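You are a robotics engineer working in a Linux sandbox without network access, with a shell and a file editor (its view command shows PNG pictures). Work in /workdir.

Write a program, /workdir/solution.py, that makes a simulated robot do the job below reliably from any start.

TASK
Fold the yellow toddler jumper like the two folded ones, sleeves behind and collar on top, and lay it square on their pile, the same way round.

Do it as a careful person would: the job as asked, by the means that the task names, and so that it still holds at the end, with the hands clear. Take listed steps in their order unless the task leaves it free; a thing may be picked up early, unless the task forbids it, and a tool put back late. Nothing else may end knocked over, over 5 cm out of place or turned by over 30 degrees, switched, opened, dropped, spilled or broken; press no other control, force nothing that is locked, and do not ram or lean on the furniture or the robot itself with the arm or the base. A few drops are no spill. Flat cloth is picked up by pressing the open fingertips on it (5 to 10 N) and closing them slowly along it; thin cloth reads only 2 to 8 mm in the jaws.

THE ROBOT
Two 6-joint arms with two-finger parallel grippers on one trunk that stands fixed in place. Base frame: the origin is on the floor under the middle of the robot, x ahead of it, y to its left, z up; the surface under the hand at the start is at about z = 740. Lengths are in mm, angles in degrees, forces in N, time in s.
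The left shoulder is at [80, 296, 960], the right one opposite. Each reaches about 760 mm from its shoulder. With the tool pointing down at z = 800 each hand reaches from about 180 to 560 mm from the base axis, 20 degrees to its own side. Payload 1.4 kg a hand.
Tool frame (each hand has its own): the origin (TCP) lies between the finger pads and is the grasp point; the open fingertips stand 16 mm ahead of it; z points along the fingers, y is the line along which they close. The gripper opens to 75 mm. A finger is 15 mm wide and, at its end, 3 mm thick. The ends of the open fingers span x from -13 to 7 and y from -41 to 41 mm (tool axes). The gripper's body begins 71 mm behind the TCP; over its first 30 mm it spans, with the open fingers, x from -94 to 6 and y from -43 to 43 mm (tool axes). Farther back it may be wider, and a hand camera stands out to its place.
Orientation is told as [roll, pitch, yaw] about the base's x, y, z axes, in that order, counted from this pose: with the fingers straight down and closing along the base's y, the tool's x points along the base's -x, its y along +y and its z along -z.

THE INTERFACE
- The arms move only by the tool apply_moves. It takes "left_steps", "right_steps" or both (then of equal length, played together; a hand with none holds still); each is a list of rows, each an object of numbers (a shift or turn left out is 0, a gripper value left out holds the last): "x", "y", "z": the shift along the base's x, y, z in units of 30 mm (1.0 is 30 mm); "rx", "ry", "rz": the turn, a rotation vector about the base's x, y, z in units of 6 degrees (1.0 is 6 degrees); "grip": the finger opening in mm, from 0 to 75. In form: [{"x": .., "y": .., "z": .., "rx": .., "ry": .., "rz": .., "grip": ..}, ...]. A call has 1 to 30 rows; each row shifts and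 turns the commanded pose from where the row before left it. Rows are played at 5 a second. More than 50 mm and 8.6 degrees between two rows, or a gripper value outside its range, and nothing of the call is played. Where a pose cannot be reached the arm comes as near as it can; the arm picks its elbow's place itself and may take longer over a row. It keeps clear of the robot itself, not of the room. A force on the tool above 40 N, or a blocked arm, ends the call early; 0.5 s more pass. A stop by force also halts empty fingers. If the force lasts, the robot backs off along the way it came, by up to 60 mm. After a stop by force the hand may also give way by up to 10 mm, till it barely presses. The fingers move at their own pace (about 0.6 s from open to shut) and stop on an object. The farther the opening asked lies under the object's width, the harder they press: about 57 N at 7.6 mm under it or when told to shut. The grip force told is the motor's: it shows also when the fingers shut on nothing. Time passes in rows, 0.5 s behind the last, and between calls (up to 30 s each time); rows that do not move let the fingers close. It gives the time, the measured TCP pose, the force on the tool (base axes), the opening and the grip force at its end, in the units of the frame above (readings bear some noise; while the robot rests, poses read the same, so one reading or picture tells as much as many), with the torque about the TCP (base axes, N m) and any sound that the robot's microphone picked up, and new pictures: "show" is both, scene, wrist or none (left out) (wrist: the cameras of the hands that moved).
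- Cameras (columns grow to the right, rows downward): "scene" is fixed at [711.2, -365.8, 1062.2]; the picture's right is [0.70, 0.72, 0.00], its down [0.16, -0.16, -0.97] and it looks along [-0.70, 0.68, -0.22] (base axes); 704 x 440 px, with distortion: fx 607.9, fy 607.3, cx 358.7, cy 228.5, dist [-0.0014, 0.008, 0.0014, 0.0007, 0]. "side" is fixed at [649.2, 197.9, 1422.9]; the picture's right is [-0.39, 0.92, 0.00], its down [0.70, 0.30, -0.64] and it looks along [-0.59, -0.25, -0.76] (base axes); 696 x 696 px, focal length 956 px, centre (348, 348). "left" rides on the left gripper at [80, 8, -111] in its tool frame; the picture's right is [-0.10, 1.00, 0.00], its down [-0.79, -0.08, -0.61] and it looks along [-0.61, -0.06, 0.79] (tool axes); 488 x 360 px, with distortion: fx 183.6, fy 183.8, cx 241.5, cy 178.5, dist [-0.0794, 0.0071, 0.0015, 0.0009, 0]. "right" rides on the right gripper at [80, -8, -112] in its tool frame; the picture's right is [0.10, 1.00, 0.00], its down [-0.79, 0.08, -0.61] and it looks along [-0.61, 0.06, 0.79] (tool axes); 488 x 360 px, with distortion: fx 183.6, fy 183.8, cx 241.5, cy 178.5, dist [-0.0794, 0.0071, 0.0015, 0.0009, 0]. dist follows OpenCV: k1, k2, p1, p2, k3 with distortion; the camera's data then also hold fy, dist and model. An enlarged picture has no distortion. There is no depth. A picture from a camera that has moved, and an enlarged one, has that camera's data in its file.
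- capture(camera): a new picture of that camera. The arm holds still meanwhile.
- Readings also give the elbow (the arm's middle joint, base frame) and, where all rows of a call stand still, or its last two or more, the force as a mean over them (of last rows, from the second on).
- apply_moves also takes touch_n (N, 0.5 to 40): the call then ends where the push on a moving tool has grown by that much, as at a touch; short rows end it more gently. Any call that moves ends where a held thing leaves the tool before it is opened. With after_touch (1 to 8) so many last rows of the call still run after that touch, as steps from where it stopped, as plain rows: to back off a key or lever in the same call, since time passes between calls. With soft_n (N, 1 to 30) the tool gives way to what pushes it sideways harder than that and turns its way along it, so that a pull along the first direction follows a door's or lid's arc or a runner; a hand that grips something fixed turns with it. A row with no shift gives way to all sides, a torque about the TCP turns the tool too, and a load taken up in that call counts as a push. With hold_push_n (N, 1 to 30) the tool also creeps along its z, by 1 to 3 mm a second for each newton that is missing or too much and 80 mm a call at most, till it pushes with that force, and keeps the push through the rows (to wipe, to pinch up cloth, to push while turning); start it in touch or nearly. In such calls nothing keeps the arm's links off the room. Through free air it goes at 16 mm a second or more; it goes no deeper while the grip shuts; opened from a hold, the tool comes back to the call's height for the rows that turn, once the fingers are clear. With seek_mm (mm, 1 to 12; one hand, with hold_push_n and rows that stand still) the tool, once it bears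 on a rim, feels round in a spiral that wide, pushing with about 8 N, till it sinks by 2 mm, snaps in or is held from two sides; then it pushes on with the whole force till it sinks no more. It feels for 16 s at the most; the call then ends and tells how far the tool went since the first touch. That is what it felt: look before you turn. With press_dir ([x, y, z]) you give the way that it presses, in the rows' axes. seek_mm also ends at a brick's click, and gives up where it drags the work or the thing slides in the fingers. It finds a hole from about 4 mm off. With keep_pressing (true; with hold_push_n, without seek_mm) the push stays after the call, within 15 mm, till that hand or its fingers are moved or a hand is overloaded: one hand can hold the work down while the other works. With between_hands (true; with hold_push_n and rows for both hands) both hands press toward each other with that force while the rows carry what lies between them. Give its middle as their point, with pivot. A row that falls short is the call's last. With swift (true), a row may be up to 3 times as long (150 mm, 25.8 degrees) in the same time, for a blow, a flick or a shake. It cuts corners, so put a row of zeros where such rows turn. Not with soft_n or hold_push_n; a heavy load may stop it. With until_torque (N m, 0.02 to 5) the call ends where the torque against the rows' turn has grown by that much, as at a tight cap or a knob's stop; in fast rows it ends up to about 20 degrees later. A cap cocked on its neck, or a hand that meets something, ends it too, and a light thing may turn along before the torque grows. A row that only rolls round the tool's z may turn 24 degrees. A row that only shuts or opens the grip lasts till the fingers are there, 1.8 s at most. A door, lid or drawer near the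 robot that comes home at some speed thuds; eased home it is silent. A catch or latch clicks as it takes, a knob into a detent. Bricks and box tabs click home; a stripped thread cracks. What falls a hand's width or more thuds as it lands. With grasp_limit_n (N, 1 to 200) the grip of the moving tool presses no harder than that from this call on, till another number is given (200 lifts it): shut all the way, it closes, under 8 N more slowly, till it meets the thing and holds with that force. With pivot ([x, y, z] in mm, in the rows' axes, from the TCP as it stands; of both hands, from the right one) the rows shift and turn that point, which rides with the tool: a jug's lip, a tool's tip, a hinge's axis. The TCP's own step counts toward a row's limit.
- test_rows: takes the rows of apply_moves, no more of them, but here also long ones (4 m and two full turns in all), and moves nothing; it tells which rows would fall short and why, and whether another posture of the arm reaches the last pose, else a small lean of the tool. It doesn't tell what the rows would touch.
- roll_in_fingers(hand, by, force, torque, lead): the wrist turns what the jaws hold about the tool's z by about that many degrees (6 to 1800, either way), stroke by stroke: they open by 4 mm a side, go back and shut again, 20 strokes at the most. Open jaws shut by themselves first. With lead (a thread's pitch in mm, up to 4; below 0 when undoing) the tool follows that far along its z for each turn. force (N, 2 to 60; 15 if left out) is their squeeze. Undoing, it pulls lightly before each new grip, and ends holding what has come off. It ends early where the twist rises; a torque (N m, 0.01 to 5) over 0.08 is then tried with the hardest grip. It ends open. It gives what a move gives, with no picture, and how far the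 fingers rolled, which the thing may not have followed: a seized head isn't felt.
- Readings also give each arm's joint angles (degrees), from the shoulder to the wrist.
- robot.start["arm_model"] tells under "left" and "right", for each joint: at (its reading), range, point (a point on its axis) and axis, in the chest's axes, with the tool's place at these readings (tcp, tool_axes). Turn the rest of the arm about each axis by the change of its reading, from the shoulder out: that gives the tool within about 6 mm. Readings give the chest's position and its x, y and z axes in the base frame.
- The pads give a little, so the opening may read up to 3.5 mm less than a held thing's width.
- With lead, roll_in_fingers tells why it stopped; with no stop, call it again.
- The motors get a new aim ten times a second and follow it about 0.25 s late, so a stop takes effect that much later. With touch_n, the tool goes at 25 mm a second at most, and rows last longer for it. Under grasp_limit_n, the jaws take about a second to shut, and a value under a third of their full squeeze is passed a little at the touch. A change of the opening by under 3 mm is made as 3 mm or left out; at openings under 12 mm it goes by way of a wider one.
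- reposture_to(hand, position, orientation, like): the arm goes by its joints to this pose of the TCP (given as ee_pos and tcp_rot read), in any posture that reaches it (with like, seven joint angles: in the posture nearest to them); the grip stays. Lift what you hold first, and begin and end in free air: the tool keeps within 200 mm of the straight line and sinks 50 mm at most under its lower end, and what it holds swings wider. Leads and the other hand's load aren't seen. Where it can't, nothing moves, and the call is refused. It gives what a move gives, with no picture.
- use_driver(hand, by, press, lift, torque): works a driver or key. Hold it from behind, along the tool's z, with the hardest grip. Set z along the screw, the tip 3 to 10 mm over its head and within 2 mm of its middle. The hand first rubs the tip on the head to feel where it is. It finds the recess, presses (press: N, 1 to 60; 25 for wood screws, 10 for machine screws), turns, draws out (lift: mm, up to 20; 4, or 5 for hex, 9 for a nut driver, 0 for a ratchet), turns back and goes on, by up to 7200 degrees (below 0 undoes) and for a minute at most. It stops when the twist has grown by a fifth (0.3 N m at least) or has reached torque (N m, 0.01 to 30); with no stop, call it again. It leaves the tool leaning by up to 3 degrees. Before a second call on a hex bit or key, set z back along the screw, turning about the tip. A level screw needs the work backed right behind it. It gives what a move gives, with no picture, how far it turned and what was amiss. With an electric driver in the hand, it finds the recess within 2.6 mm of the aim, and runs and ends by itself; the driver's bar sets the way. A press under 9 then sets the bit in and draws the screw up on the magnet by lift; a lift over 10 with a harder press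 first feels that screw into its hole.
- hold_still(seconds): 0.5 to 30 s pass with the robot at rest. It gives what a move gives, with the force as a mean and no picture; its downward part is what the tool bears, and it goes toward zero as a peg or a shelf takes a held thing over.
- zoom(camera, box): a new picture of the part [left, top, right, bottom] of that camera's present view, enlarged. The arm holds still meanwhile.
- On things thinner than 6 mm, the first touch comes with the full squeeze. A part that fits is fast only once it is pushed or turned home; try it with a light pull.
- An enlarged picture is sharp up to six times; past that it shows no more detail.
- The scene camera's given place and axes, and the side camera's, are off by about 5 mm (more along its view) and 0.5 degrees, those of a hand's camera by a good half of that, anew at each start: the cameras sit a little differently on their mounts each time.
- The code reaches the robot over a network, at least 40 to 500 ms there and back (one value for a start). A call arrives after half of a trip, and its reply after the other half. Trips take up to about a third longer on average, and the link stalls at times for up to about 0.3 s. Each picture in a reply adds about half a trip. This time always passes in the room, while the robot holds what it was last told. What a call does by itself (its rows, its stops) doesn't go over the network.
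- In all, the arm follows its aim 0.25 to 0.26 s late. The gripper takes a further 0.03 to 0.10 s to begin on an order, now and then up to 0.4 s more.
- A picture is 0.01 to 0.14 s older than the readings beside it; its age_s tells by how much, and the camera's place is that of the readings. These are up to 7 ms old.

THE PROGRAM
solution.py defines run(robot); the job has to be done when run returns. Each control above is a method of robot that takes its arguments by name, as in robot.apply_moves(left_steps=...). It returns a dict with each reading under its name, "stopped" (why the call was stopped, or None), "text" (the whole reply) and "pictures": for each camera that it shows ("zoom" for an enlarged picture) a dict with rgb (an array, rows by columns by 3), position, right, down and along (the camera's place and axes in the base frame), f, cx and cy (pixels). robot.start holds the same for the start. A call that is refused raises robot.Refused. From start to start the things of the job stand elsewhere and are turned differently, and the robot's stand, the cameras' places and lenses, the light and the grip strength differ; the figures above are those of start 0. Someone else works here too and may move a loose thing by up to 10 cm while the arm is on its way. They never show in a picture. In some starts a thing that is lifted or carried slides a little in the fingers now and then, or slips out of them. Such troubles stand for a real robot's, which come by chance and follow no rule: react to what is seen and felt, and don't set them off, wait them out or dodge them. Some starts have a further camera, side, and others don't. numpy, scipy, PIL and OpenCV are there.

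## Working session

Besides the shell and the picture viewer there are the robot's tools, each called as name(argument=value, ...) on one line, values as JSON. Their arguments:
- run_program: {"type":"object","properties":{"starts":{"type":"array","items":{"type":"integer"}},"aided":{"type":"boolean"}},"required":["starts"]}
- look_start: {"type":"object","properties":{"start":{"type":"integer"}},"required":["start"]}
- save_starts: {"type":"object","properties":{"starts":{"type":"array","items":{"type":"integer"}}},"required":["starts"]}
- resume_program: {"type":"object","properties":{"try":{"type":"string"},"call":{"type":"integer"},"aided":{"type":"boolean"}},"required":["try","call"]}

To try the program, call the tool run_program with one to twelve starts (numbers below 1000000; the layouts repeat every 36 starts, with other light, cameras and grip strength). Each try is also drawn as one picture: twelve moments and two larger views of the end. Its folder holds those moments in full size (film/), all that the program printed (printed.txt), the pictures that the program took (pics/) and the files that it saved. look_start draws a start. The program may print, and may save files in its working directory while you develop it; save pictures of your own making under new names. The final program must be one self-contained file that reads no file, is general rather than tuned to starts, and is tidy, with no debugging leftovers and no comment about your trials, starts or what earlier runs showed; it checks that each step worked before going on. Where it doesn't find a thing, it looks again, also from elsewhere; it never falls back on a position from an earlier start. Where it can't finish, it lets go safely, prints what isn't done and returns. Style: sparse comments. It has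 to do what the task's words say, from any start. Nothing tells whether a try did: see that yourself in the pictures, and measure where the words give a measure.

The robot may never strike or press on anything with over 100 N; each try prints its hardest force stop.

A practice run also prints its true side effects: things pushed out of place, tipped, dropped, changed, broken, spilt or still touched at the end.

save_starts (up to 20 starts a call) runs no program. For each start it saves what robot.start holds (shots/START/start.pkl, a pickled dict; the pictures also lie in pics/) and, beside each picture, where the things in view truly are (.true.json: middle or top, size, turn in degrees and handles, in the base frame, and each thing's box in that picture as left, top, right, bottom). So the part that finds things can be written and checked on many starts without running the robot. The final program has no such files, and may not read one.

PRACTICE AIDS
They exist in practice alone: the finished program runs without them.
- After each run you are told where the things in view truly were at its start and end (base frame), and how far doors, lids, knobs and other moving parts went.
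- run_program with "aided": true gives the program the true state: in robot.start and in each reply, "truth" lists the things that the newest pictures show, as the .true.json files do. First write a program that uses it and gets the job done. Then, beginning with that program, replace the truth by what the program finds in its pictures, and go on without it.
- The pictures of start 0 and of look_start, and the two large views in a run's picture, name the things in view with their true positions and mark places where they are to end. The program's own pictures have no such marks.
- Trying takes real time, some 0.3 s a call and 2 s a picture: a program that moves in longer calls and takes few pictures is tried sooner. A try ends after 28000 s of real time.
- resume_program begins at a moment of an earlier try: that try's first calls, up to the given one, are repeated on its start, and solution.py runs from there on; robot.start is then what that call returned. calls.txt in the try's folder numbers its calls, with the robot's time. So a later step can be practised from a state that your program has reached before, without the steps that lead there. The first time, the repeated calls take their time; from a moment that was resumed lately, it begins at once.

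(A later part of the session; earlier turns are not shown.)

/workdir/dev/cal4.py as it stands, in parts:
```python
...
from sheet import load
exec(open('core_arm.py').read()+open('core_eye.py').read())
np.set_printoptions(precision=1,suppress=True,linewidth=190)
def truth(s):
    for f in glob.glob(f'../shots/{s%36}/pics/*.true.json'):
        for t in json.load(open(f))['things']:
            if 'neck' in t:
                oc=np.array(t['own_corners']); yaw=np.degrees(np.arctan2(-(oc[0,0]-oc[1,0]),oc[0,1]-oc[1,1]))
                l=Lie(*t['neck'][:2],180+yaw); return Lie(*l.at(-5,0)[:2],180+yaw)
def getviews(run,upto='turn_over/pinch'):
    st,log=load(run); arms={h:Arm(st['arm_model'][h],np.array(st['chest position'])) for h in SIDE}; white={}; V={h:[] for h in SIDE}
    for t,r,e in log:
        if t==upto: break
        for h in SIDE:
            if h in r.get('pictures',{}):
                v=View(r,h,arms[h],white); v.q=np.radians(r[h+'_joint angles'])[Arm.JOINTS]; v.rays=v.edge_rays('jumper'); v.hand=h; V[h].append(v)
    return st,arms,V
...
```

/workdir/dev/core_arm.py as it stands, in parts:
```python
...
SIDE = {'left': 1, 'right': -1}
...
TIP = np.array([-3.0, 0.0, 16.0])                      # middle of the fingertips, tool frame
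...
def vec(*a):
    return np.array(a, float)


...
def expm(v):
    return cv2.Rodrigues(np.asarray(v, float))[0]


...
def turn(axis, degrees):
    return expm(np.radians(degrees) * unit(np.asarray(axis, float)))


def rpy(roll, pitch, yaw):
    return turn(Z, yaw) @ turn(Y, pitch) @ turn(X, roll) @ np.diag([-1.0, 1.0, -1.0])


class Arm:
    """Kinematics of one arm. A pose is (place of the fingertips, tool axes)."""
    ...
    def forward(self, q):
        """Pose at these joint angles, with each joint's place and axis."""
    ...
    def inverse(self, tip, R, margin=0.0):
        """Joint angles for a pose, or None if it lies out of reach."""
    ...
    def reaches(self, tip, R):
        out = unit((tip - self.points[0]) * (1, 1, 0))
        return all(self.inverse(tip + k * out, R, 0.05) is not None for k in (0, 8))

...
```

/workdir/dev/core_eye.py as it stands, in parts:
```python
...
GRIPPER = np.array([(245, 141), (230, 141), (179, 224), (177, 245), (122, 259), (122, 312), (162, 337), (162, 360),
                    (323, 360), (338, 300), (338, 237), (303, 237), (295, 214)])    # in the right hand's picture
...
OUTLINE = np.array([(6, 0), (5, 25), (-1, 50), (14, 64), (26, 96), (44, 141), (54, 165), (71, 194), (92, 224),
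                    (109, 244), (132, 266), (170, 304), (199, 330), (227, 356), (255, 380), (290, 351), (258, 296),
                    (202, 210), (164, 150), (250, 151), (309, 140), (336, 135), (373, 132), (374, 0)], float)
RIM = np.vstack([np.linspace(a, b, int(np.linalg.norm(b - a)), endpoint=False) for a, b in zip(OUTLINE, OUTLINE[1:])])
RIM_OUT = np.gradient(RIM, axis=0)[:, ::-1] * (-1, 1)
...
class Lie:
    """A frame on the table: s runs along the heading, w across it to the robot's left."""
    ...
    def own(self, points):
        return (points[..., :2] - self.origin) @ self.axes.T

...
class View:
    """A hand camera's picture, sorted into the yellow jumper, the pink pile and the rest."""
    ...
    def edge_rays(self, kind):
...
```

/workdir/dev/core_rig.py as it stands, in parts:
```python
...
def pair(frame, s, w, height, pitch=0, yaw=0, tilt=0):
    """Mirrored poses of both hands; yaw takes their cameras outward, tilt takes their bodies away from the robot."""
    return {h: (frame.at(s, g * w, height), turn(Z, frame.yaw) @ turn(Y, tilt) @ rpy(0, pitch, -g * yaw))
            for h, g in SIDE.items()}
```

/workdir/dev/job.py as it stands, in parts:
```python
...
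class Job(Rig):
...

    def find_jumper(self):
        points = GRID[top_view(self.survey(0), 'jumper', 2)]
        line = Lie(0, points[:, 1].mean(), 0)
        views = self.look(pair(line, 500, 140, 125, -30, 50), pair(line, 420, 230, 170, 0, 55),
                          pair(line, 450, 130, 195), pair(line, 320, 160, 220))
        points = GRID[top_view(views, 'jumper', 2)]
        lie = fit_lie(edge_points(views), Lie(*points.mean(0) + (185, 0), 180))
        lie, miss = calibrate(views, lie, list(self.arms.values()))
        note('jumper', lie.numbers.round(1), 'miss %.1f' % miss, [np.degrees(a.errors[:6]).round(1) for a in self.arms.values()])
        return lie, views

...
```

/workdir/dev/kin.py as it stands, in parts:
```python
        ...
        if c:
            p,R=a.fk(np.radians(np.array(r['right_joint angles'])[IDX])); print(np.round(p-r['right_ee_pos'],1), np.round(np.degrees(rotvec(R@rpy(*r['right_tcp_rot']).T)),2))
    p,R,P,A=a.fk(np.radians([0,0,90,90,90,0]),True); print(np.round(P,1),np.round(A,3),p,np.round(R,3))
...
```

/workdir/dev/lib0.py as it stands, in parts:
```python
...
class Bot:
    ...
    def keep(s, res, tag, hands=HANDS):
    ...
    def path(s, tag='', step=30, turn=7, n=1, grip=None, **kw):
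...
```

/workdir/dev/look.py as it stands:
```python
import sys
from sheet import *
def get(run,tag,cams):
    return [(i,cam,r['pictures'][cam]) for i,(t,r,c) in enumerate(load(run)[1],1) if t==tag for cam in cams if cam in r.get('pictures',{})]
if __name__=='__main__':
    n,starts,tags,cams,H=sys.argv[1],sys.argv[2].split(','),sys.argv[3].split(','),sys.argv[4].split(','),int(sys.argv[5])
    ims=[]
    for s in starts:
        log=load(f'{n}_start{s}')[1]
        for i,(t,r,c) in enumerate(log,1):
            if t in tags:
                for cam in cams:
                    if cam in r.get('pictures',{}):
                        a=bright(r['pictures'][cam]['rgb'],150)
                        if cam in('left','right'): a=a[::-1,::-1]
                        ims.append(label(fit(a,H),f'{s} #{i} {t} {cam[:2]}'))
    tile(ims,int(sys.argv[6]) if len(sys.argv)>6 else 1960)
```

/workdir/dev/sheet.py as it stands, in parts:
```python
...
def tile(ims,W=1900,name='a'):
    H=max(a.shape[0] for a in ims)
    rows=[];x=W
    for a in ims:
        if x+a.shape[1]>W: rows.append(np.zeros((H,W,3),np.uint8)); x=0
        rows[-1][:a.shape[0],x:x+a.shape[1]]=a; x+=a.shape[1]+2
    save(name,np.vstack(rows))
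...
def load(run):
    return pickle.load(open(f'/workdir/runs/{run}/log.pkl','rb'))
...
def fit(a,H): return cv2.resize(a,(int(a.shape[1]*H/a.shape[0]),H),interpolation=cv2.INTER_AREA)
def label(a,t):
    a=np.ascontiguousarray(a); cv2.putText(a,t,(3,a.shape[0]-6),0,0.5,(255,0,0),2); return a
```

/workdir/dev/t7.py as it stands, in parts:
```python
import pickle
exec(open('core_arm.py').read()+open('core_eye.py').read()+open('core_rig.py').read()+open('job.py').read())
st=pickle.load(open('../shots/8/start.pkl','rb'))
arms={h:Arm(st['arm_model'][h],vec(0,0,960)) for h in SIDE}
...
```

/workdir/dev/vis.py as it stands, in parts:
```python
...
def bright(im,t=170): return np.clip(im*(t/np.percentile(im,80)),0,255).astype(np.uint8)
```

```bash
cd /workdir/dev; cat > cal6.py <<'E'
from cal4 import *
import os
if not os.path.exists('views6.pkl'):
    views=[]
    for run,s in [('012',s) for s in range(12)]+[('009',s) for s in (8,44,80)]:
        st,log=load(f'{run}_start{s}'); arms={h:Arm(st['arm_model'][h],np.array(st['chest position'])) for h in SIDE}; white={}
        items=[r for t,r,e in log if t.startswith('find_jumper') or t=='turn_over/look'] if run=='012' else [r for t,r,e in log[:12]]
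        for k,r in enumerate(items+[st]):
            for h in SIDE:
                if h in r.get('pictures',{}):
                    v=View(r,h,arms[h],white); q=np.radians(r[h+'_joint angles'])[Arm.JOINTS]; rays=v.edge_rays('jumper')
                    tip,R,pts,ax=arms[h].forward(q)
                    if len(rays)>20: views.append(dict(s=run+str(s),h=h,k=k,p=v.place,R=v.axes,rays=rays,q=q,lie=truth(s).numbers,tip=tip,tool=R,pts=pts,ax=ax,wrist=tip+R@arms[h].wrist,f=v.lens[0,0],dist=v.dist))
    pickle.dump(views,open('views6.pkl','wb'))
views=pickle.load(open('views6.pkl','rb'))
np.set_printoptions(precision=2)
T=[OUTLINE[0]]
for a,b in zip(OUTLINE,OUTLINE[1:]):
    n=int(np.ceil(np.linalg.norm(b-a)/45)); T+=[a+(b-a)*k/n for k in range(1,n+1)]
T=np.array(T)
def levers(v):
    pts,w,R,ax=v['pts'],v['wrist'],v['tool'],v['ax']
    m=[(0.9,(pts[1]+pts[2])/2,1),(1.1,(pts[2]+pts[3])/2,2),(0.4,(pts[3]+w)/2,3),(0.35,w+30*R[:,2],4),(0.55,w+85*R[:,2]+5*R[:,0],5)]
    return np.array([sum(ax[j]@np.cross(c-pts[j],-9.81*mm*Z) for mm,c,k in m if k>=j) for j in range(6)])/1000
S=sorted({v['s'] for v in views},key=lambda s:(s[:3],int(s[3:])))
G=12+6+4; N=G+len(S)*24+2*len(T); oT=N-2*len(T)
for v in views:
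    tau=levers(v); J=np.vstack([np.cross(v['ax'],v['p']-v['pts']).T*np.pi/180,v['ax'].T])
    D=np.zeros((6,N)); D[:,:6]=J*tau; D[:,6:12]=J*np.tanh(tau/0.05)
    D[:3,12:15]=v['tool']*(1,SIDE[v['h']],1); D[3:,15:18]=v['tool']*(SIDE[v['h']],1,SIDE[v['h']])
    o=G+S.index(v['s'])*24+(12 if v['h']=='right' else 0)
    D[:,o:o+6]=J; D[:3,o+6:o+9]=v['tool']; D[3:,o+9:o+12]=v['tool']; v['D']=D; v['tau']=tau; v['e']=np.zeros(6); v['o']=o
F,P,M,L=map(float,sys.argv[1:5])
prior=np.r_[[F]*6,[P]*6,[M*5]*3,[M]*3,[1,L*.03,L*.03,3],np.tile(np.r_[[1,2,2,4,4,4],[3]*3,[0.35]*3],2*len(S)),[1e3]*(2*len(T))]+1e-6
th=np.zeros(N); SV=np.r_[[0.7]*3,[0.2]*3]
for it in range(12):
    TT=T+th[oT:].reshape(-1,2); u=np.linspace(0,1,21)[:-1]
    seg=np.repeat(np.arange(len(T)-1),20); uu=np.tile(u,len(T)-1); dense=TT[seg]*(1-uu[:,None])+TT[seg+1]*uu[:,None]
    tg=np.diff(TT,axis=0); nr=np.c_[-tg[:,1],tg[:,0]]/np.linalg.norm(tg,axis=1)[:,None]; tree=cKDTree(dense)
    H=np.diag(1/prior**2); g=th/prior**2; rs=[]; keep=[]; cost=0
    H[oT:,oT:]+=np.eye(2*len(T))*(0.05 if it>3 else 1e4)
    tn=np.gradient(T,axis=0); tn/=np.linalg.norm(tn,axis=1)[:,None]
    for j in range(len(T)):
        B=np.outer(tn[j],tn[j])/9; sl=slice(oT+2*j,oT+2*j+2); H[sl,sl]+=B; g[sl]+=B@th[sl]
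    for v in views:
        d=v['D']@th+v['e']; p=v['p']+d[:3]; R=expm(np.radians(d[3:]))@v['R']; lie=Lie(*v['lie'])
        r0=v['rays'].copy(); r2=(r0[:,:2]**2).sum(1,keepdims=True); r1=r0.copy(); r1[:,:2]*=1+th[19]+th[20]*r2
        r=r1@R.T; t=(742+th[21]-p[2])/r[:,2]; w3=t[:,None]*r; own=lie.own(p+w3)
        sg=np.sign(own[:,1]); qq=own*np.c_[np.ones(len(own)),sg]; _,k=tree.query(qq); n=nr[seg[k]]
        n3=np.c_[np.c_[n[:,0],n[:,1]*sg]@lie.axes,np.zeros(len(n))]; n3[:,2]=-(n3[:,:2]*r[:,:2]).sum(1)/r[:,2]
        px=t/183*np.linalg.norm(n3,axis=1); e=((qq-dense[k])*n).sum(1)-th[18]*px
        Jc=np.c_[n3,np.cross(w3,n3)*np.pi/180]
        sig=np.hypot(0.45*px,1.2*n3[:,2]); w=1/(sig**2*4)/(1+(e/(sig*max(1.5,25/(it+1)**1.5)))**2); cost+=np.log1p((e/sig/1.5)**2).sum()
        JT=np.zeros((len(e),2*len(T))); ii=np.arange(len(e))
        for a in (0,1): JT[ii,2*seg[k]+a]=-n[:,a]*(1-uu[k]); JT[ii,2*seg[k]+2+a]=-n[:,a]*uu[k]
        Jf=Jc@v['D']; Jf[:,oT:]=JT; Jf[:,18]=-px; rad=((r0*(1,1,0))@R.T*t[:,None]*n3).sum(1); Jf[:,19]=rad; Jf[:,20]=rad*r2[:,0]; Jf[:,21]=-n3[:,2]
        Hee=Jc.T@(w[:,None]*Jc)+np.diag(1/SV**2); Hef=Jc.T@(w[:,None]*Jf); ge=Jc.T@(w*e)+v['e']/SV**2
        K=np.linalg.solve(Hee,np.c_[Hef,ge])
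        H+=Jf.T@(w[:,None]*Jf)-Hef.T@K[:,:-1]; g+=Jf.T@(w*e)-Hef.T@K[:,-1]; keep.append(K); rs.append(np.percentile(np.abs(e),70)); v['res']=(qq,e,n3[:,2],r0)
    for idx in (1,2*len(T)-1): H[oT+idx,oT+idx]+=100; g[oT+idx]+=100*TT.ravel()[idx]
    dth=-np.linalg.solve(H,g); th+=dth
    for v,K in zip(views,keep): v['e']=v['e']-K[:,-1]-K[:,:-1]@dth
print(round(cost),np.median(rs).round(2),np.percentile(rs,90).round(2),np.std([v['e'] for v in views],0))
sd=np.sqrt(np.diag(np.linalg.inv(H)))
print('flex',th[:6],sd[:6]);print('play',th[6:12],sd[6:12]); print('mount',th[12:18],sd[12:18]); print('pix,f,k,z',th[18:22]*(1,100,100,1),sd[18:22]*(1,100,100,1))
E=th[G:oT].reshape(-1,12); print('mean',E.mean(0)); print('sd',E.std(0))
if len(sys.argv)>5:
    np.set_printoptions(precision=1)
    for v in views:
        if v['k']==0: print(v['s'],v['h'][0],th[v['o']:v['o']+12],'tip',np.cross(v['ax'],v['tip']-v['pts']).T@np.radians(th[v['o']:v['o']+6]+th[:6]*v['tau']+th[6:12]*np.tanh(v['tau']/.05)))
    print((T+th[oT:].reshape(-1,2)).round(0).astype(int).tolist())
pickle.dump((T+th[oT:].reshape(-1,2),th,views),open('cal6.pkl','wb'))
E
for a in "0 0 0 0" "0 0 1 0" "0 0 0 1" "2 0 0 0" "2 2 0 0"; do echo == $a; python3 cal6.py $a; done; python3 cal6.py 2 2 1 1 v
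```

```text
== 0 0 0 0
22982 0.83 1.28 [0.38 0.47 0.47 0.14 0.17 0.12]
flex [ 0. -0.  0.  0.  0.  0.] [0. 0. 0. 0. 0. 0.]
play [ 0. -0.  0.  0.  0.  0.] [0. 0. 0. 0. 0. 0.]
mount [-0.  0. -0. -0. -0. -0.] [0. 0. 0. 0. 0. 0.]
pix,f,k,z [-1.36 -0.   -0.    3.12] [0.03 0.   0.   0.86]
mean [ 0.21 -0.06  0.19  0.12 -0.02  0.1  -0.25  0.87 -2.61  0.04 -0.35 -0.03]
sd [0.62 1.15 1.4  1.96 1.35 1.64 3.4  1.99 2.52 0.2  0.32 0.06]
== 0 0 1 0
22948 0.83 1.28 [0.38 0.47 0.48 0.13 0.16 0.13]
flex [ 0. -0.  0.  0.  0.  0.] [0. 0. 0. 0. 0. 0.]
play [ 0. -0.  0.  0.  0.  0.] [0. 0. 0. 0. 0. 0.]
mount [-0.5   0.22 -5.85 -0.13 -0.44 -0.08] [0.63 1.35 0.82 0.08 0.08 0.57]
pix,f,k,z [-1.35 -0.   -0.    6.95] [0.03 0.   0.   1.01]
mean [ 0.21 -0.11  0.22  0.16 -0.13  0.03 -0.01  0.85 -0.07  0.04 -0.   -0.03]
sd [0.63 1.15 1.44 2.   1.34 1.63 3.4  1.93 2.49 0.21 0.33 0.06]
== 0 0 0 1
22549 0.82 1.2 [0.4  0.45 0.45 0.15 0.18 0.12]
flex [0. 0. 0. 0. 0. 0.] [0. 0. 0. 0. 0. 0.]
play [ 0.  0. -0.  0.  0.  0.] [0. 0. 0. 0. 0. 0.]
mount [ 0.  0. -0.  0. -0. -0.] [0. 0. 0. 0. 0. 0.]
pix,f,k,z [-1.56 -1.29 -0.4   2.53] [0.04 0.12 0.03 0.86]
mean [ 0.22  0.04 -0.    0.32 -0.1   0.03  1.29  0.9  -3.82  0.04 -0.38 -0.03]
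sd [0.62 1.16 1.41 1.96 1.37 1.64 3.39 2.11 2.57 0.19 0.3  0.07]
== 2 0 0 0
22857 0.83 1.23 [0.36 0.46 0.47 0.14 0.16 0.13]
flex [ 0.   -0.03 -0.1   1.06  2.12  0.53] [2.   0.01 0.07 0.1  0.35 1.99]
play [0. 0. 0. 0. 0. 0.] [0. 0. 0. 0. 0. 0.]
mount [-0.  0.  0. -0. -0. -0.] [0. 0. 0. 0. 0. 0.]
pix,f,k,z [-1.37 -0.   -0.    1.35] [0.03 0.   0.   0.97]
mean [ 0.2   0.26  0.37  0.22 -0.06  0.09 -0.54  0.83  0.19  0.04 -0.33 -0.03]
sd [0.62 1.16 1.43 1.98 1.34 1.64 3.37 1.97 2.49 0.22 0.31 0.06]
== 2 2 0 0
22847 0.82 1.29 [0.36 0.47 0.47 0.14 0.15 0.12]
flex [ 0.   -0.04 -0.08  0.53 -1.91  0.16] [2.   0.01 0.11 0.18 0.74 2.  ]
play [0.   0.37 0.56 0.18 0.55 3.25] [2.   0.39 0.6  0.04 0.09 1.07]
mount [-0.  0.  0. -0. -0. -0.] [0. 0. 0. 0. 0. 0.]
pix,f,k,z [-1.35 -0.   -0.    0.9 ] [0.03 0.   0.   1.02]
mean [ 0.25  0.01  0.02 -0.13 -0.08  0.16 -0.57  0.84  0.11  0.04 -0.28 -0.03]
sd [0.64 1.16 1.43 1.98 1.34 1.63 3.37 1.87 2.41 0.2  0.31 0.06]
22103 0.8 1.19 [0.35 0.43 0.41 0.15 0.15 0.13]
flex [ 0.    0.04  0.1   1.34 -1.34  0.11] [2.   0.01 0.12 0.21 0.8  2.  ]
play [ 0.   -0.59 -0.39  0.19  0.65  2.13] [2.   0.4  0.61 0.04 0.09 1.09]
mount [ 4.01  0.31  3.63 -0.07 -0.51  0.01] [0.69 1.36 1.19 0.08 0.08 0.57]
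pix,f,k,z [-1.64 -3.07 -0.68 -3.33] [0.04 0.15 0.04 1.4 ]
mean [ 0.25 -0.02 -0.01  0.6  -0.5   0.02  0.05  0.88  0.04  0.06 -0.   -0.03]
sd [0.62 1.16 1.47 2.   1.33 1.64 3.32 1.79 2.46 0.17 0.28 0.06]
0120 l [ 0.1 -1.4  2.2 -2.  -1.5  1.7  3.7  4.4 -0.2  0.2 -0.5 -0.1] tip [-2.7 -5.3 -0.5]
0120 r [ 1.2  0.4 -0.9  0.5  1.4 -4.8  1.8  3.9 -0.3  0.3 -0.  -0.2] tip [ 0.3 -1.1  2.6]
0121 l [ 1.1 -0.9  0.6 -1.1  1.2  1.7  1.1 -1.7  5.   0.3  0.   0. ] tip [ 0.8 -4.   2.6]
0121 r [ 1.1 -4.2  5.6 -6.7 -1.   0.8  6.2  2.3  2.8 -0.1 -0.4 -0.1] tip [-0.3 10.5 -1.8]
0122 l [ 0.8 -1.1  1.4 -1.1  0.1 -1.4  3.2  1.5  1.3  0.1 -0.5 -0. ] tip [-2.7 -1.9  1. ]
0122 r [ 0.   0.2  0.3  0.4 -0.3  1.6 -3.   0.8 -0.2  0.   0.2 -0. ] tip [-2.7  0.5 -0.3]
0123 l [ 0.2 -0.6  0.4  0.2 -0.2  2.1  2.9 -1.  -0.6  0.  -0.   0. ] tip [-3.  -1.7  3.1]
0123 r [ 0.4  1.  -1.3  2.   0.2 -0.2 -2.1  1.6 -1.6 -0.1  0.4 -0. ] tip [-3.3 -0.8  2.3]
0124 l [ 0.2  0.1 -0.2  1.6  0.4  1.8  0.5  0.2  0.8 -0.2  0.  -0. ] tip [-5.   2.1  2.3]
0124 r [ 0.5 -0.1 -0.2  0.2 -0.8 -3.2 -1.5 -0.1  0.   0.2 -0.1 -0. ] tip [-2.2  2.3  3.1]
0125 l [ 0.3  0.2 -0.8  1.7 -0.4 -0.3  2.8  1.4 -3.2 -0.1 -0.2 -0. ] tip [-4.4  0.   4.8]
0125 r [-1.   1.7 -1.9  3.6 -1.9 -0.5 -4.  -2.3 -3.1  0.   0.1  0.1] tip [-6.1 -3.8  2.4]
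0126 l [ 1.   0.3 -1.1  1.2  1.9 -1.5  0.3 -2.2  0.2 -0.2 -0.   0.1] tip [-0.3  2.5  3.8]
0126 r [ 0.7  1.9 -2.3  3.6  1.4  0.3 -5.6 -1.2  1.7  0.2  0.6  0. ] tip [-4.9 -4.1  1.6]
0127 l [-0.9 -0.9  0.9  0.1 -3.2  1.3  0.2  1.4 -0.7  0.2 -0.  -0. ] tip [-5.3 -3.4  3.5]
0127 r [ 1.6 -1.4  1.1 -2.4  1.4 -1.2  0.2  3.4  6.   0.3 -0.3 -0.1] tip [3.  5.3 2.5]
0128 l [-0.2  0.7 -0.3  1.3 -1.4  1.1 -3.8  1.4  0.5 -0.   0.2 -0.1] tip [-5.  -1.5 -0. ]
0128 r [-0.1  0.3  0.2  0.5 -1.7  0.3 -4.5 -1.   0.4 -0.1 -0.2  0. ] tip [-4.8  2.4 -0.1]
0129 l [ 0.9  1.1 -1.4  1.6  2.4  1.2 -0.3 -1.9  1.  -0.3  0.1  0. ] tip [0.5 2.  1.2]
0129 r [ 1.2 -0.9  0.9 -1.1  0.7 -2.4  4.7  1.1  2.4  0.2 -0.1 -0.1] tip [-1.2  2.   1.9]
01210 l [ 0.4 -0.8  0.6 -0.7 -1.7 -0.6  5.1  1.   3.7  0.3 -0.5 -0. ] tip [-2.6 -6.1  3.5]
01210 r [-0.2  1.8 -2.4  3.6 -0.5 -1.7 -0.7  2.2 -0.1  0.2  0.7 -0.1] tip [-4.5 -3.5  3.4]
01211 l [-0.3  0.5 -0.5  2.3 -1.6 -1.7  3.2  4.3 -4.7 -0.1  0.  -0.1] tip [-8.2  2.6  2.2]
01211 r [-0.2  0.7 -0.2  1.4 -1.6  2.  -2.6 -0.1 -0.4  0.   0.1  0. ] tip [-6.3  1.9 -0.4]
0098 l [-0.2  0.5 -0.3  1.3 -1.1  1.1 -4.3  0.8  1.1  0.1  0.2 -0. ] tip [-5.  -1.   0.8]
0098 r [-0.3  0.   0.4  0.5 -1.7  0.1 -5.   0.5  1.  -0.  -0.2 -0. ] tip [-5.1  1.4  0.5]
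00944 l [-0.1  0.4 -0.5  1.7 -1.1  1.1 -0.3  1.2 -2.5  0.4  0.2 -0. ] tip [-5.6 -0.9  2.7]
00944 r [-0.3 -0.1 -0.1  1.1 -1.6  0.3  4.2  0.6 -3.4 -0.   0.  -0. ] tip [-5.1  1.4  3.1]
00980 l [-0.1  0.3 -0.4  1.6 -1.   1.2 -3.8  2.5 -1.6  0.2 -0.1 -0.1] tip [-5.6 -0.5  2.6]
00980 r [-0.3  0.  -0.2  1.1 -1.7  0.1  2.9  1.4 -4.3 -0.1  0.  -0. ] tip [-4.9  1.5  3.1]
[[12, 0], [8, 27], [-1, 48], [12, 62], [25, 96], [34, 119], [44, 144], [54, 166], [69, 193], [91, 224], [107, 242], [132, 266], [151, 285], [170, 304], [199, 331], [226, 355], [254, 380], [272, 364], [291, 349], [278, 321], [261, 295], [242, 266], [223, 237], [204, 209], [185, 179], [168, 152], [203, 151], [248, 151], [280, 146], [309, 140], [337, 135], [373, 132], [373, 88], [373, 44], [373, 0]]
```

```bash
cd /workdir/dev; cat > design.py <<'E'
import pickle,itertools
exec(open('core_arm.py').read()+open('core_eye.py').read()+open('core_rig.py').read())
np.set_printoptions(precision=1,suppress=True,linewidth=190)
st=pickle.load(open('../shots/8/start.pkl','rb'))
A=Arm(st['arm_model']['right'],vec(0,0,960)); pic=st['pictures']['right']; R0=rpy(*st['right_tcp_rot'])
mp=R0.T@(pic['position']-st['right_ee_pos'])-TIP; mR=R0.T@np.c_[pic['right'],pic['down'],pic['along']]
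free=cv2.fillPoly(np.ones((360,488),np.uint8),[GRIPPER.astype(np.int32)],0)
def D(tip,R,point):
    q=A.inverse(tip,R); _,_,pts,ax=A.forward(q); return np.vstack([np.cross(ax,point-pts).T*np.pi/180,ax.T])
def camD(tip,R):
    c=tip+R@mp; d=np.zeros((6,12)); d[:,:6]=D(tip,R,c); d[:3,6:9]=R; d[3:,9:]=R; return c,R@mR,d
def info(tip,R,lie):
    c,C,d=camD(tip,R); own=np.vstack([RIM[::12],RIM[::12]*(1,-1)]); n=np.vstack([RIM_OUT[::12],RIM_OUT[::12]*(1,-1)])@lie.axes
    P=np.c_[lie.origin+own@lie.axes,np.full(len(own),742)]; r=P-c; l=r@C; f=l[:,:2]/np.maximum(l[:,2:],1); r2=(f**2).sum(1,keepdims=True)
    px=(f*(1-.0794*r2+.0071*r2**2)*183+(241,178)).astype(int); ok=(r2[:,0]<4)&(px>3).all(1)&(px<(484,356)).all(1)&(r[:,2]/np.linalg.norm(r,axis=1)<-.4)
    ok[ok]=free[px[ok,1],px[ok,0]]>0; r,n,P,l=r[ok],n[ok],P[ok],l[ok]
    n3=np.c_[n,-(n*r[:,:2]).sum(1)/r[:,2]]; Jc=np.c_[n3,np.cross(r,n3)*np.pi/180]
    sig=np.sqrt((.5*l[:,2]/183*np.linalg.norm(n3,axis=1))**2+(1.5*n3[:,2])**2+1)*1.5
    Hc=Jc.T@(Jc/sig[:,None]**2); Hc=np.linalg.inv(np.linalg.inv(Hc+1e-9*np.eye(6))+np.diag([.5]*3+[.17]*3)**2)
    dl=np.zeros((6,3)); dl[0,0]=dl[1,1]=-1; dl[5,2]=-1; dl[:3,2]=-np.cross(Z,c-np.r_[lie.origin,0])*np.pi/180
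    d=np.c_[d,dl]; return d.T@Hc@d
H0=np.diag(1/np.r_[1,2.5,3,4,3,3,[3]*3,[.35]*3,4,4,.7]**2)
t=np.c_[D(vec(330,-125,945),rpy(0,0,0),vec(330,-125,945))[:3],np.zeros((3,9))]; H0=H0+t.T@t/3.5**2
def tipD(tip,R): return np.c_[D(tip,R,tip)[:3],np.zeros((3,9))]
def seenD(tip,R,P):
    c,C,d=camD(tip,R); r=P-c; M=d[:3]+np.cross(d[3:].T,r).T*np.pi/180; M=M-np.outer(r/r[2],M[2]); return np.c_[M,np.zeros((3,3))]
CR=turn(Z,22)@turn(Y,-55)@rpy(0,0,-90); S=rpy(0,0,0)
lie=Lie(601,0,180); dj=np.zeros((3,15)); dj[0,12]=dj[1,13]=1
T={'flip':tipD(vec(560,-120,741),rpy(0,-38,65))-dj,
 'elbow':tipD(vec(420,-255,741),S)-seenD(vec(480,-125,945),rpy(0,-3,0),vec(420,-255,741)),
 'h1near':tipD(vec(270,-70,741),rpy(0,-33,88))-seenD(vec(330,-125,945),S,vec(270,-70,741)),
 'h1far':tipD(vec(590,-70,770),rpy(0,-40,75))-seenD(vec(480,-125,945),rpy(0,-3,0),vec(610,-70,741)),
 'take':tipD(vec(460,0,745),CR)-seenD(vec(480,-125,945),rpy(0,-3,0),vec(440,0,760)),
 'lay':tipD(vec(290,-504,800),CR)-seenD(vec(400,-480,980),S,vec(352,-504,785)),
 'lay2':tipD(vec(240,-604,800),CR)-seenD(vec(350,-580,980),S,vec(302,-604,785))}
def report(H):
    C=np.linalg.inv(H); return {k:np.sqrt(np.diag(t@C@t.T)) for k,t in T.items()}
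def score(H): return sum((v**2).sum() for v in report(H).values())
pose=lambda c:pair(Lie(0,0,0),*c)['right']
def usable(c):
    p,R=pose(c); cam=p+R@mp
    return all(A.reaches(p+vec(0,dy,0),R) for dy in (-60,0,60)) and cam[2]>850 and (cam[0]>215 or cam[2]>900) and cam[1]<-75
cands=[c for c in itertools.product((270,330,400,470,540,600,660),(120,200,300),(90,150,220,300),(15,0,-20,-40),(-30,0,45,90)) if usable(c)]
I={c:info(*pose(c),lie) for c in cands}; print(len(cands))
now=[(500,140,125,-30,50),(420,230,170,0,55),(450,130,195,0,0),(320,160,220,0,0)]
print(report(H0+sum(info(*pose(c),lie) for c in now)))
H=H0+info(*pose((330,125,205,0,0)),lie); 
for k in range(11):
    c=min(cands,key=lambda c:score(H+I[c])); H=H+I[c]; cands.remove(c); print(c,round(score(H),1),np.degrees(A.inverse(*pose(c))).round())
    if k in(4,7,10): print(report(H))
E
python3 design.py | sed 's/array//g'
```

```text
Traceback (most recent call last):
  File "/workdir/dev/design.py", line 30, in <module>
    'elbow':tipD(vec(420,-255,741),S)-seenD(vec(480,-125,945),rpy(0,-3,0),vec(420,-255,741)),
                                      ~~~~~^^^^^^^^^^^^^^^^^^^^^^^^^^^^^^^^^^^^^^^^^^^^^^^^^
  File "/workdir/dev/design.py", line 26, in seenD
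    c,C,d=camD(tip,R); r=P-c; M=d[:3]+np.cross(d[3:].T,r).T*np.pi/180; M=M-np.outer(r/r[2],M[2]); return np.c_[M,np.zeros((3,3))]
          ~~~~^^^^^^^
  File "/workdir/dev/design.py", line 11, in camD
    c=tip+R@mp; d=np.zeros((6,12)); d[:,:6]=D(tip,R,c); d[:3,6:9]=R; d[3:,9:]=R; return c,R@mR,d
                                            ~^^^^^^^^^
  File "/workdir/dev/design.py", line 9, in D
    q=A.inverse(tip,R); _,_,pts,ax=A.forward(q); return np.vstack([np.cross(ax,point-pts).T*np.pi/180,ax.T])
                                   ~~~~~~~~~^^^
  File "<string>", line 64, in forward
TypeError: unsupported operand type(s) for -: 'NoneType' and 'float'
```

```bash
cd /workdir/dev; sed -i 's/rpy(0,-3,0)/rpy(0,-15,0)/g; s/^def D(tip,R,point):/def D(tip,R,point):\n    R=A.leaned(tip,R)/' design.py; python3 design.py | sed 's/array//g'
```

```text
570
{'flip': ([1.5, 1.6, 1.9]), 'elbow': ([1.8, 1.7, 1.6]), 'h1near': ([1.6, 1.6, 1. ]), 'h1far': ([1.6, 1.5, 2.1]), 'take': ([1.8, 1.8, 1.8]), 'lay': ([1.8, 2.7, 1.3]), 'lay2': ([1.8, 2.4, 1.7])}
(400, 120, 90, 15, 90) 112.9 [ 38.  44.  78.  67. 102. -51.]
(400, 200, 90, -40, 45) 51.3 [  8.   6. 138.   2.  67. -30.]
(600, 120, 90, -40, 0) 33.5 [ 22.  45.  80.  17. 104.  17.]
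(270, 200, 90, 15, -30) 23.8 [ 11.  17. 121.  53.  80.  40.]
(540, 120, 150, -40, 90) 19.6 [ 11.  51.  52.  68.  51. -76.]
{'flip': ([0.9, 1. , 0.9]), 'elbow': ([1.1, 1. , 0.7]), 'h1near': ([1. , 1. , 0.5]), 'h1far': ([1.1, 0.8, 0.9]), 'take': ([1.1, 1.2, 1. ]), 'lay': ([0.9, 1.3, 0.7]), 'lay2': ([0.9, 1.1, 0.8])}
(270, 120, 150, -40, 0) 16.6 [ 55. -15. 140.  29. 122.  48.]
(270, 120, 220, 15, -30) 14.5 [26. 12. 96. 80. 78. 55.]
(270, 120, 90, 15, 90) 12.5 [ 52.  26. 108.  58.  99. -37.]
{'flip': ([0.8, 0.8, 0.7]), 'elbow': ([0.9, 0.7, 0.6]), 'h1near': ([0.8, 0.7, 0.4]), 'h1far': ([0.8, 0.6, 0.8]), 'take': ([0.9, 0.8, 0.8]), 'lay': ([0.7, 1.1, 0.5]), 'lay2': ([0.7, 1. , 0.7])}
(400, 300, 90, -40, -30) 11.2 [  9.   4. 141.   2. 114.  32.]
(270, 300, 300, -20, 0) 10.1 [  0. -21. 104.  77.  90.   0.]
(470, 200, 90, 15, 90) 9.3 [ 25.  48.  72.  67. 104. -65.]
{'flip': ([0.8, 0.7, 0.7]), 'elbow': ([0.7, 0.6, 0.5]), 'h1near': ([0.7, 0.6, 0.4]), 'h1far': ([0.7, 0.6, 0.7]), 'take': ([0.7, 0.7, 0.7]), 'lay': ([0.6, 0.8, 0.5]), 'lay2': ([0.6, 0.8, 0.6])}
```

```bash
cd /workdir/dev; python3 tv.py 012 1,7,9 spread:-1,fold_in_half 400 1.25; cp ../v/a.png ../v/b.png; python3 look.py 012 7,9 find_packet/look,check_pile/look right 300
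```

```text
(no output)
```

View /workdir/v/b.png

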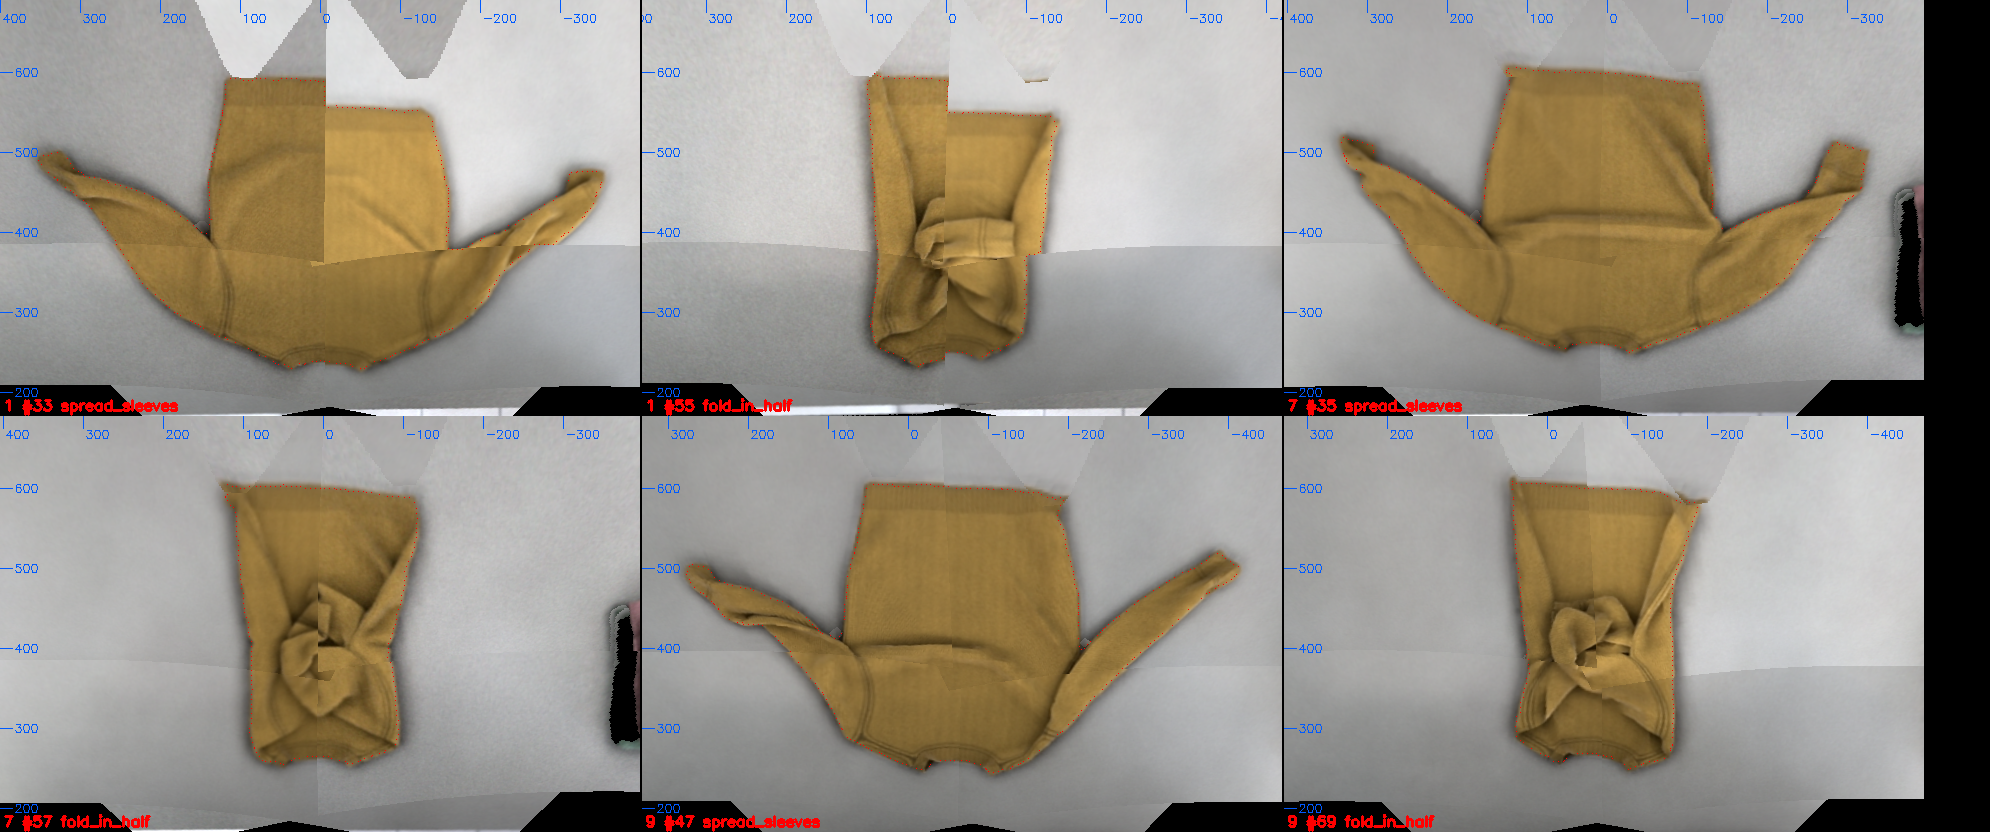

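View /workdir/v/a.png

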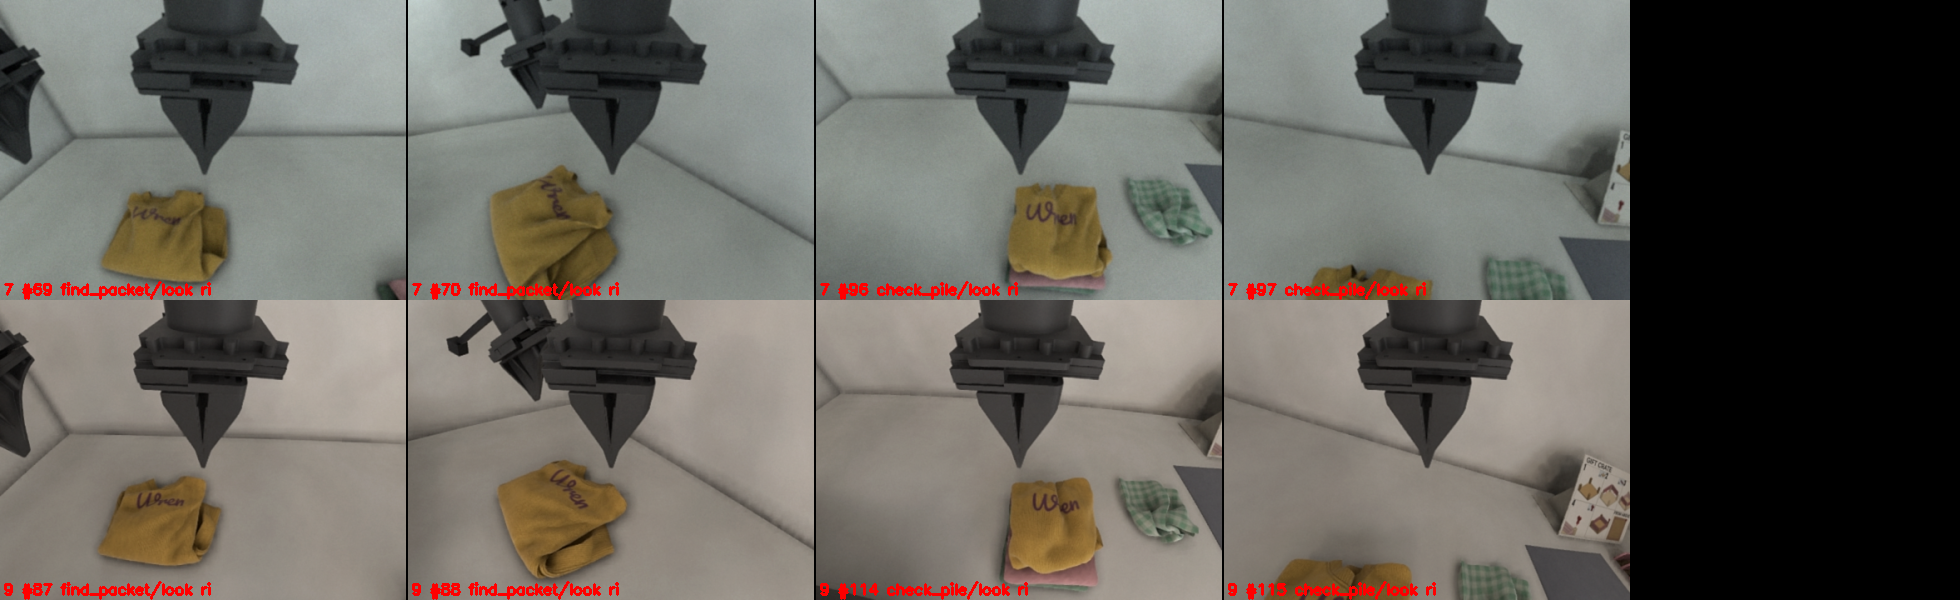

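```bash
cd /workdir; ls runs | sed 's/_start.*//' | uniq -c; for n in 002 003 004 005 006 007 008; do d=$(ls -d runs/${n}_* | head -1); echo "== $d"; sed -n '/^def run/,$p' $d/solution.py | cut -c1-210 | head -24; done 2>/dev/null | head -150
```

```text
      1 002
      1 004
      1 005
      1 006
      4 008
     12 009
     12 010
     12 011
     12 012
== runs/002_start1
== 
== runs/004_start0
def run(robot):
    b = Bot(robot)
    t0 = time.time()
    b.go('up', left=([330, 250, 1120], rpy(0, 10, 0)), right=([330, -150, 1120], rpy(0, 10, 0)), show='both')
    print(time.time() - t0)
    print(b.last['text'])
    r = b.snap('right', 'z', [0, 0, 488, 360]); print({k: (v if k != 'rgb' else v.shape) for k, v in r['pictures']['zoom'].items()}); print(r['text'])
    r = b.snap('right', 'z', [122, 0, 366, 180]); print({k: (v if k != 'rgb' else v.shape) for k, v in r['pictures']['zoom'].items()})
    print(time.time() - t0)
    b.go('still', left=b.cmd['left'], right=b.cmd['right'], n=3)
    b.go('still', left=b.cmd['left'], right=b.cmd['right'], n=3)
    b.go('out', left=([330, 450, 1120], rpy(0, 10, 0)), right=([330, -500, 1120], rpy(0, 10, 0)), show='both')
    b.snap('side')
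    b.go('low', left=([330, 450, 1000], rpy(0, -20, 0)), right=([330, -460, 900], rpy(0, 10, 0)), show='both')
    r = b.snap('right', 'z', [122, 0, 366, 180])
    b.go('back', left=([250, 300, 1050], rpy(0, 37, 0)), right=([250, -300, 1050], rpy(0, 37, 0)), show='both')
    print(time.time() - t0)
    b.save()
== runs/005_start8
def run(robot):
    b = Bot(robot)
    b.go('over', **both(555, 100, 785, -35), grip=40, show='both')
    for h in HANDS: pinch(b, h)
    b.go('lift', **both(555, 100, 800, -35), step=15, show='both')
    b.go('lift', **both(480, 100, 950, -50), step=25, show='both')
    b.go('lift', **both(450, 100, 1180, -70), step=25, show='both')
    b.snap('side')
    b.go('out', **both(620, 100, 1160, -80), step=25, show='both')
    b.go('down', **both(580, 100, 1050, -70), step=25, show='both')
    b.go('down', **both(420, 100, 880, -60), step=25, show='both')
    b.go('down', **both(290, 100, 775, -45), step=25, show='both')
    b.go('open', **both(290, 100, 775, -45), grip=40, n=3, show='both')
    b.go('away', **both(260, 100, 830, -30), show='both')
    b.go('look', **both(400, 160, 980, -15), grip=75, show='both')
    b.snap('side')
    b.save()
== runs/006_start8
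def run(robot):
    b = Bot(robot)
    b.go('go', left=(V(350, 300, 950), rpy(0, -10, 0)), right=(V(420, -100, 900), rpy(0, -15, 0)))
    h = 'right'
    first = True
    for yaw in (0, 45, -45):
      for pitch in (15, 0, -20, -45, -70):
        out = []
        for z in (760, 830, 900, 970):
            R = rpy(0, pitch, yaw)
            p = V(440 if pitch < 0 else 380, -100, z)
            d = (p - b.cmd[h][0]) / 30; w = np.degrees(rotvec(R @ b.cmd[h][1].T)) / 6
            rows = [dict(zip(('x', 'y', 'z', 'rx', 'ry', 'rz'), map(float, [*d, *w])))] + [dict(x=-10 / 30)] * 29
            res = robot.test_rows(right_steps=rows)
            if first: print(res); first = False
            m = re.search(r'row[s]? (\d+)[^\n]{0,70}', res['text'])
            out.append((z, p[0] - 10 * (int(m.group(1)) - 2), 'body' in m.group(0)) if m else None)
        print(yaw, pitch, out)
    b.go('pile', right=(V(400, -480, 930), rpy(0, 5, 0)), show='wrist')
    b.snap('right', 'z', [130, 0, 370, 180])
    b.go('pile', right=(V(380, -330, 820), rpy(0, -30, -80)), show='wrist')
    b.snap('right', 'z', [130, 0, 370, 180])
    b.save()
== 
== runs/008_start116
def run(robot):
    b = Bot(robot)
    v = variant(robot)
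    half, yaw, pyaw = [(92, 0, 0), (78, 0, 0), (85, 35, 0), (85, 35, -20)][v]
    print('variant', v)
    xg = 588 + (92 - half) * 0.36 - 20
    b.go('over', **both(xg, half + 8, 775, -32, yaw=pyaw), grip=36, step=45, show='wrist')
    pinch(b, {'left': (V(xg, half + 8), rpy(0, -32, -pyaw), V(0, -12)), 'right': (V(xg, -half - 8), rpy(0, -32, pyaw), V(0, 12))})
    y = half - 2
    b.path('lift', **ways(both(545, y, 850, -40), both(500, y, 1000, -50, yaw=yaw), both(500, y, 1160, -60, yaw=yaw)), step=35, show='both')
    b.snap('side')
    xh = 520
    b.path('lay', **ways(both(xh + 10, y, 1135, -60, yaw=yaw), both(xh - 20, y, 1090, -58, yaw=yaw), both(xh - 200, y, 915, -35, yaw=yaw)), step=25, show='both')
    b.snap('side')
    b.path('over', **ways(both(xh - 140, y, 905, -35, yaw=yaw), both(xh - 80, y, 860, -35, yaw=yaw / 2), both(xh - 35, y, 795, -35), both(xh - 30, y, 762, -35)), step=22, show='both')
    b.go('open', **both(xh - 30, y, 763, -35), grip=30, n=2)
    b.go('up', **both(xh - 30, y, 810, -35))
    b.go('look', **both(440, 150, 970, -8), grip=75, show='both')
    b.snap('side')
    b.save()
```

```bash
cd /workdir/dev; python3 - <<'E'
from sheet import *
ims=[]
for s in (8,44,80,116):
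    st,log=load(f'008_start{s}')
    P=[(t,c,r['pictures'][c]) for t,r,_ in log for c in ('side','scene','right') if c in r.get('pictures',{})]
    sel=[p for p in P if p[1]=='side']+[p for p in P if p[1]=='right'][-1:]+[p for p in P if p[1]=='scene' and p[0]=='lift']
    for t,c,p in sel:
        a=bright(p['rgb'],150); a=a[::-1,::-1] if c=='right' else a
        ims.append(label(fit(a,290),f'{s} {t} {c}'))
tile(ims,1750)
E
```

```text
(no output)
```

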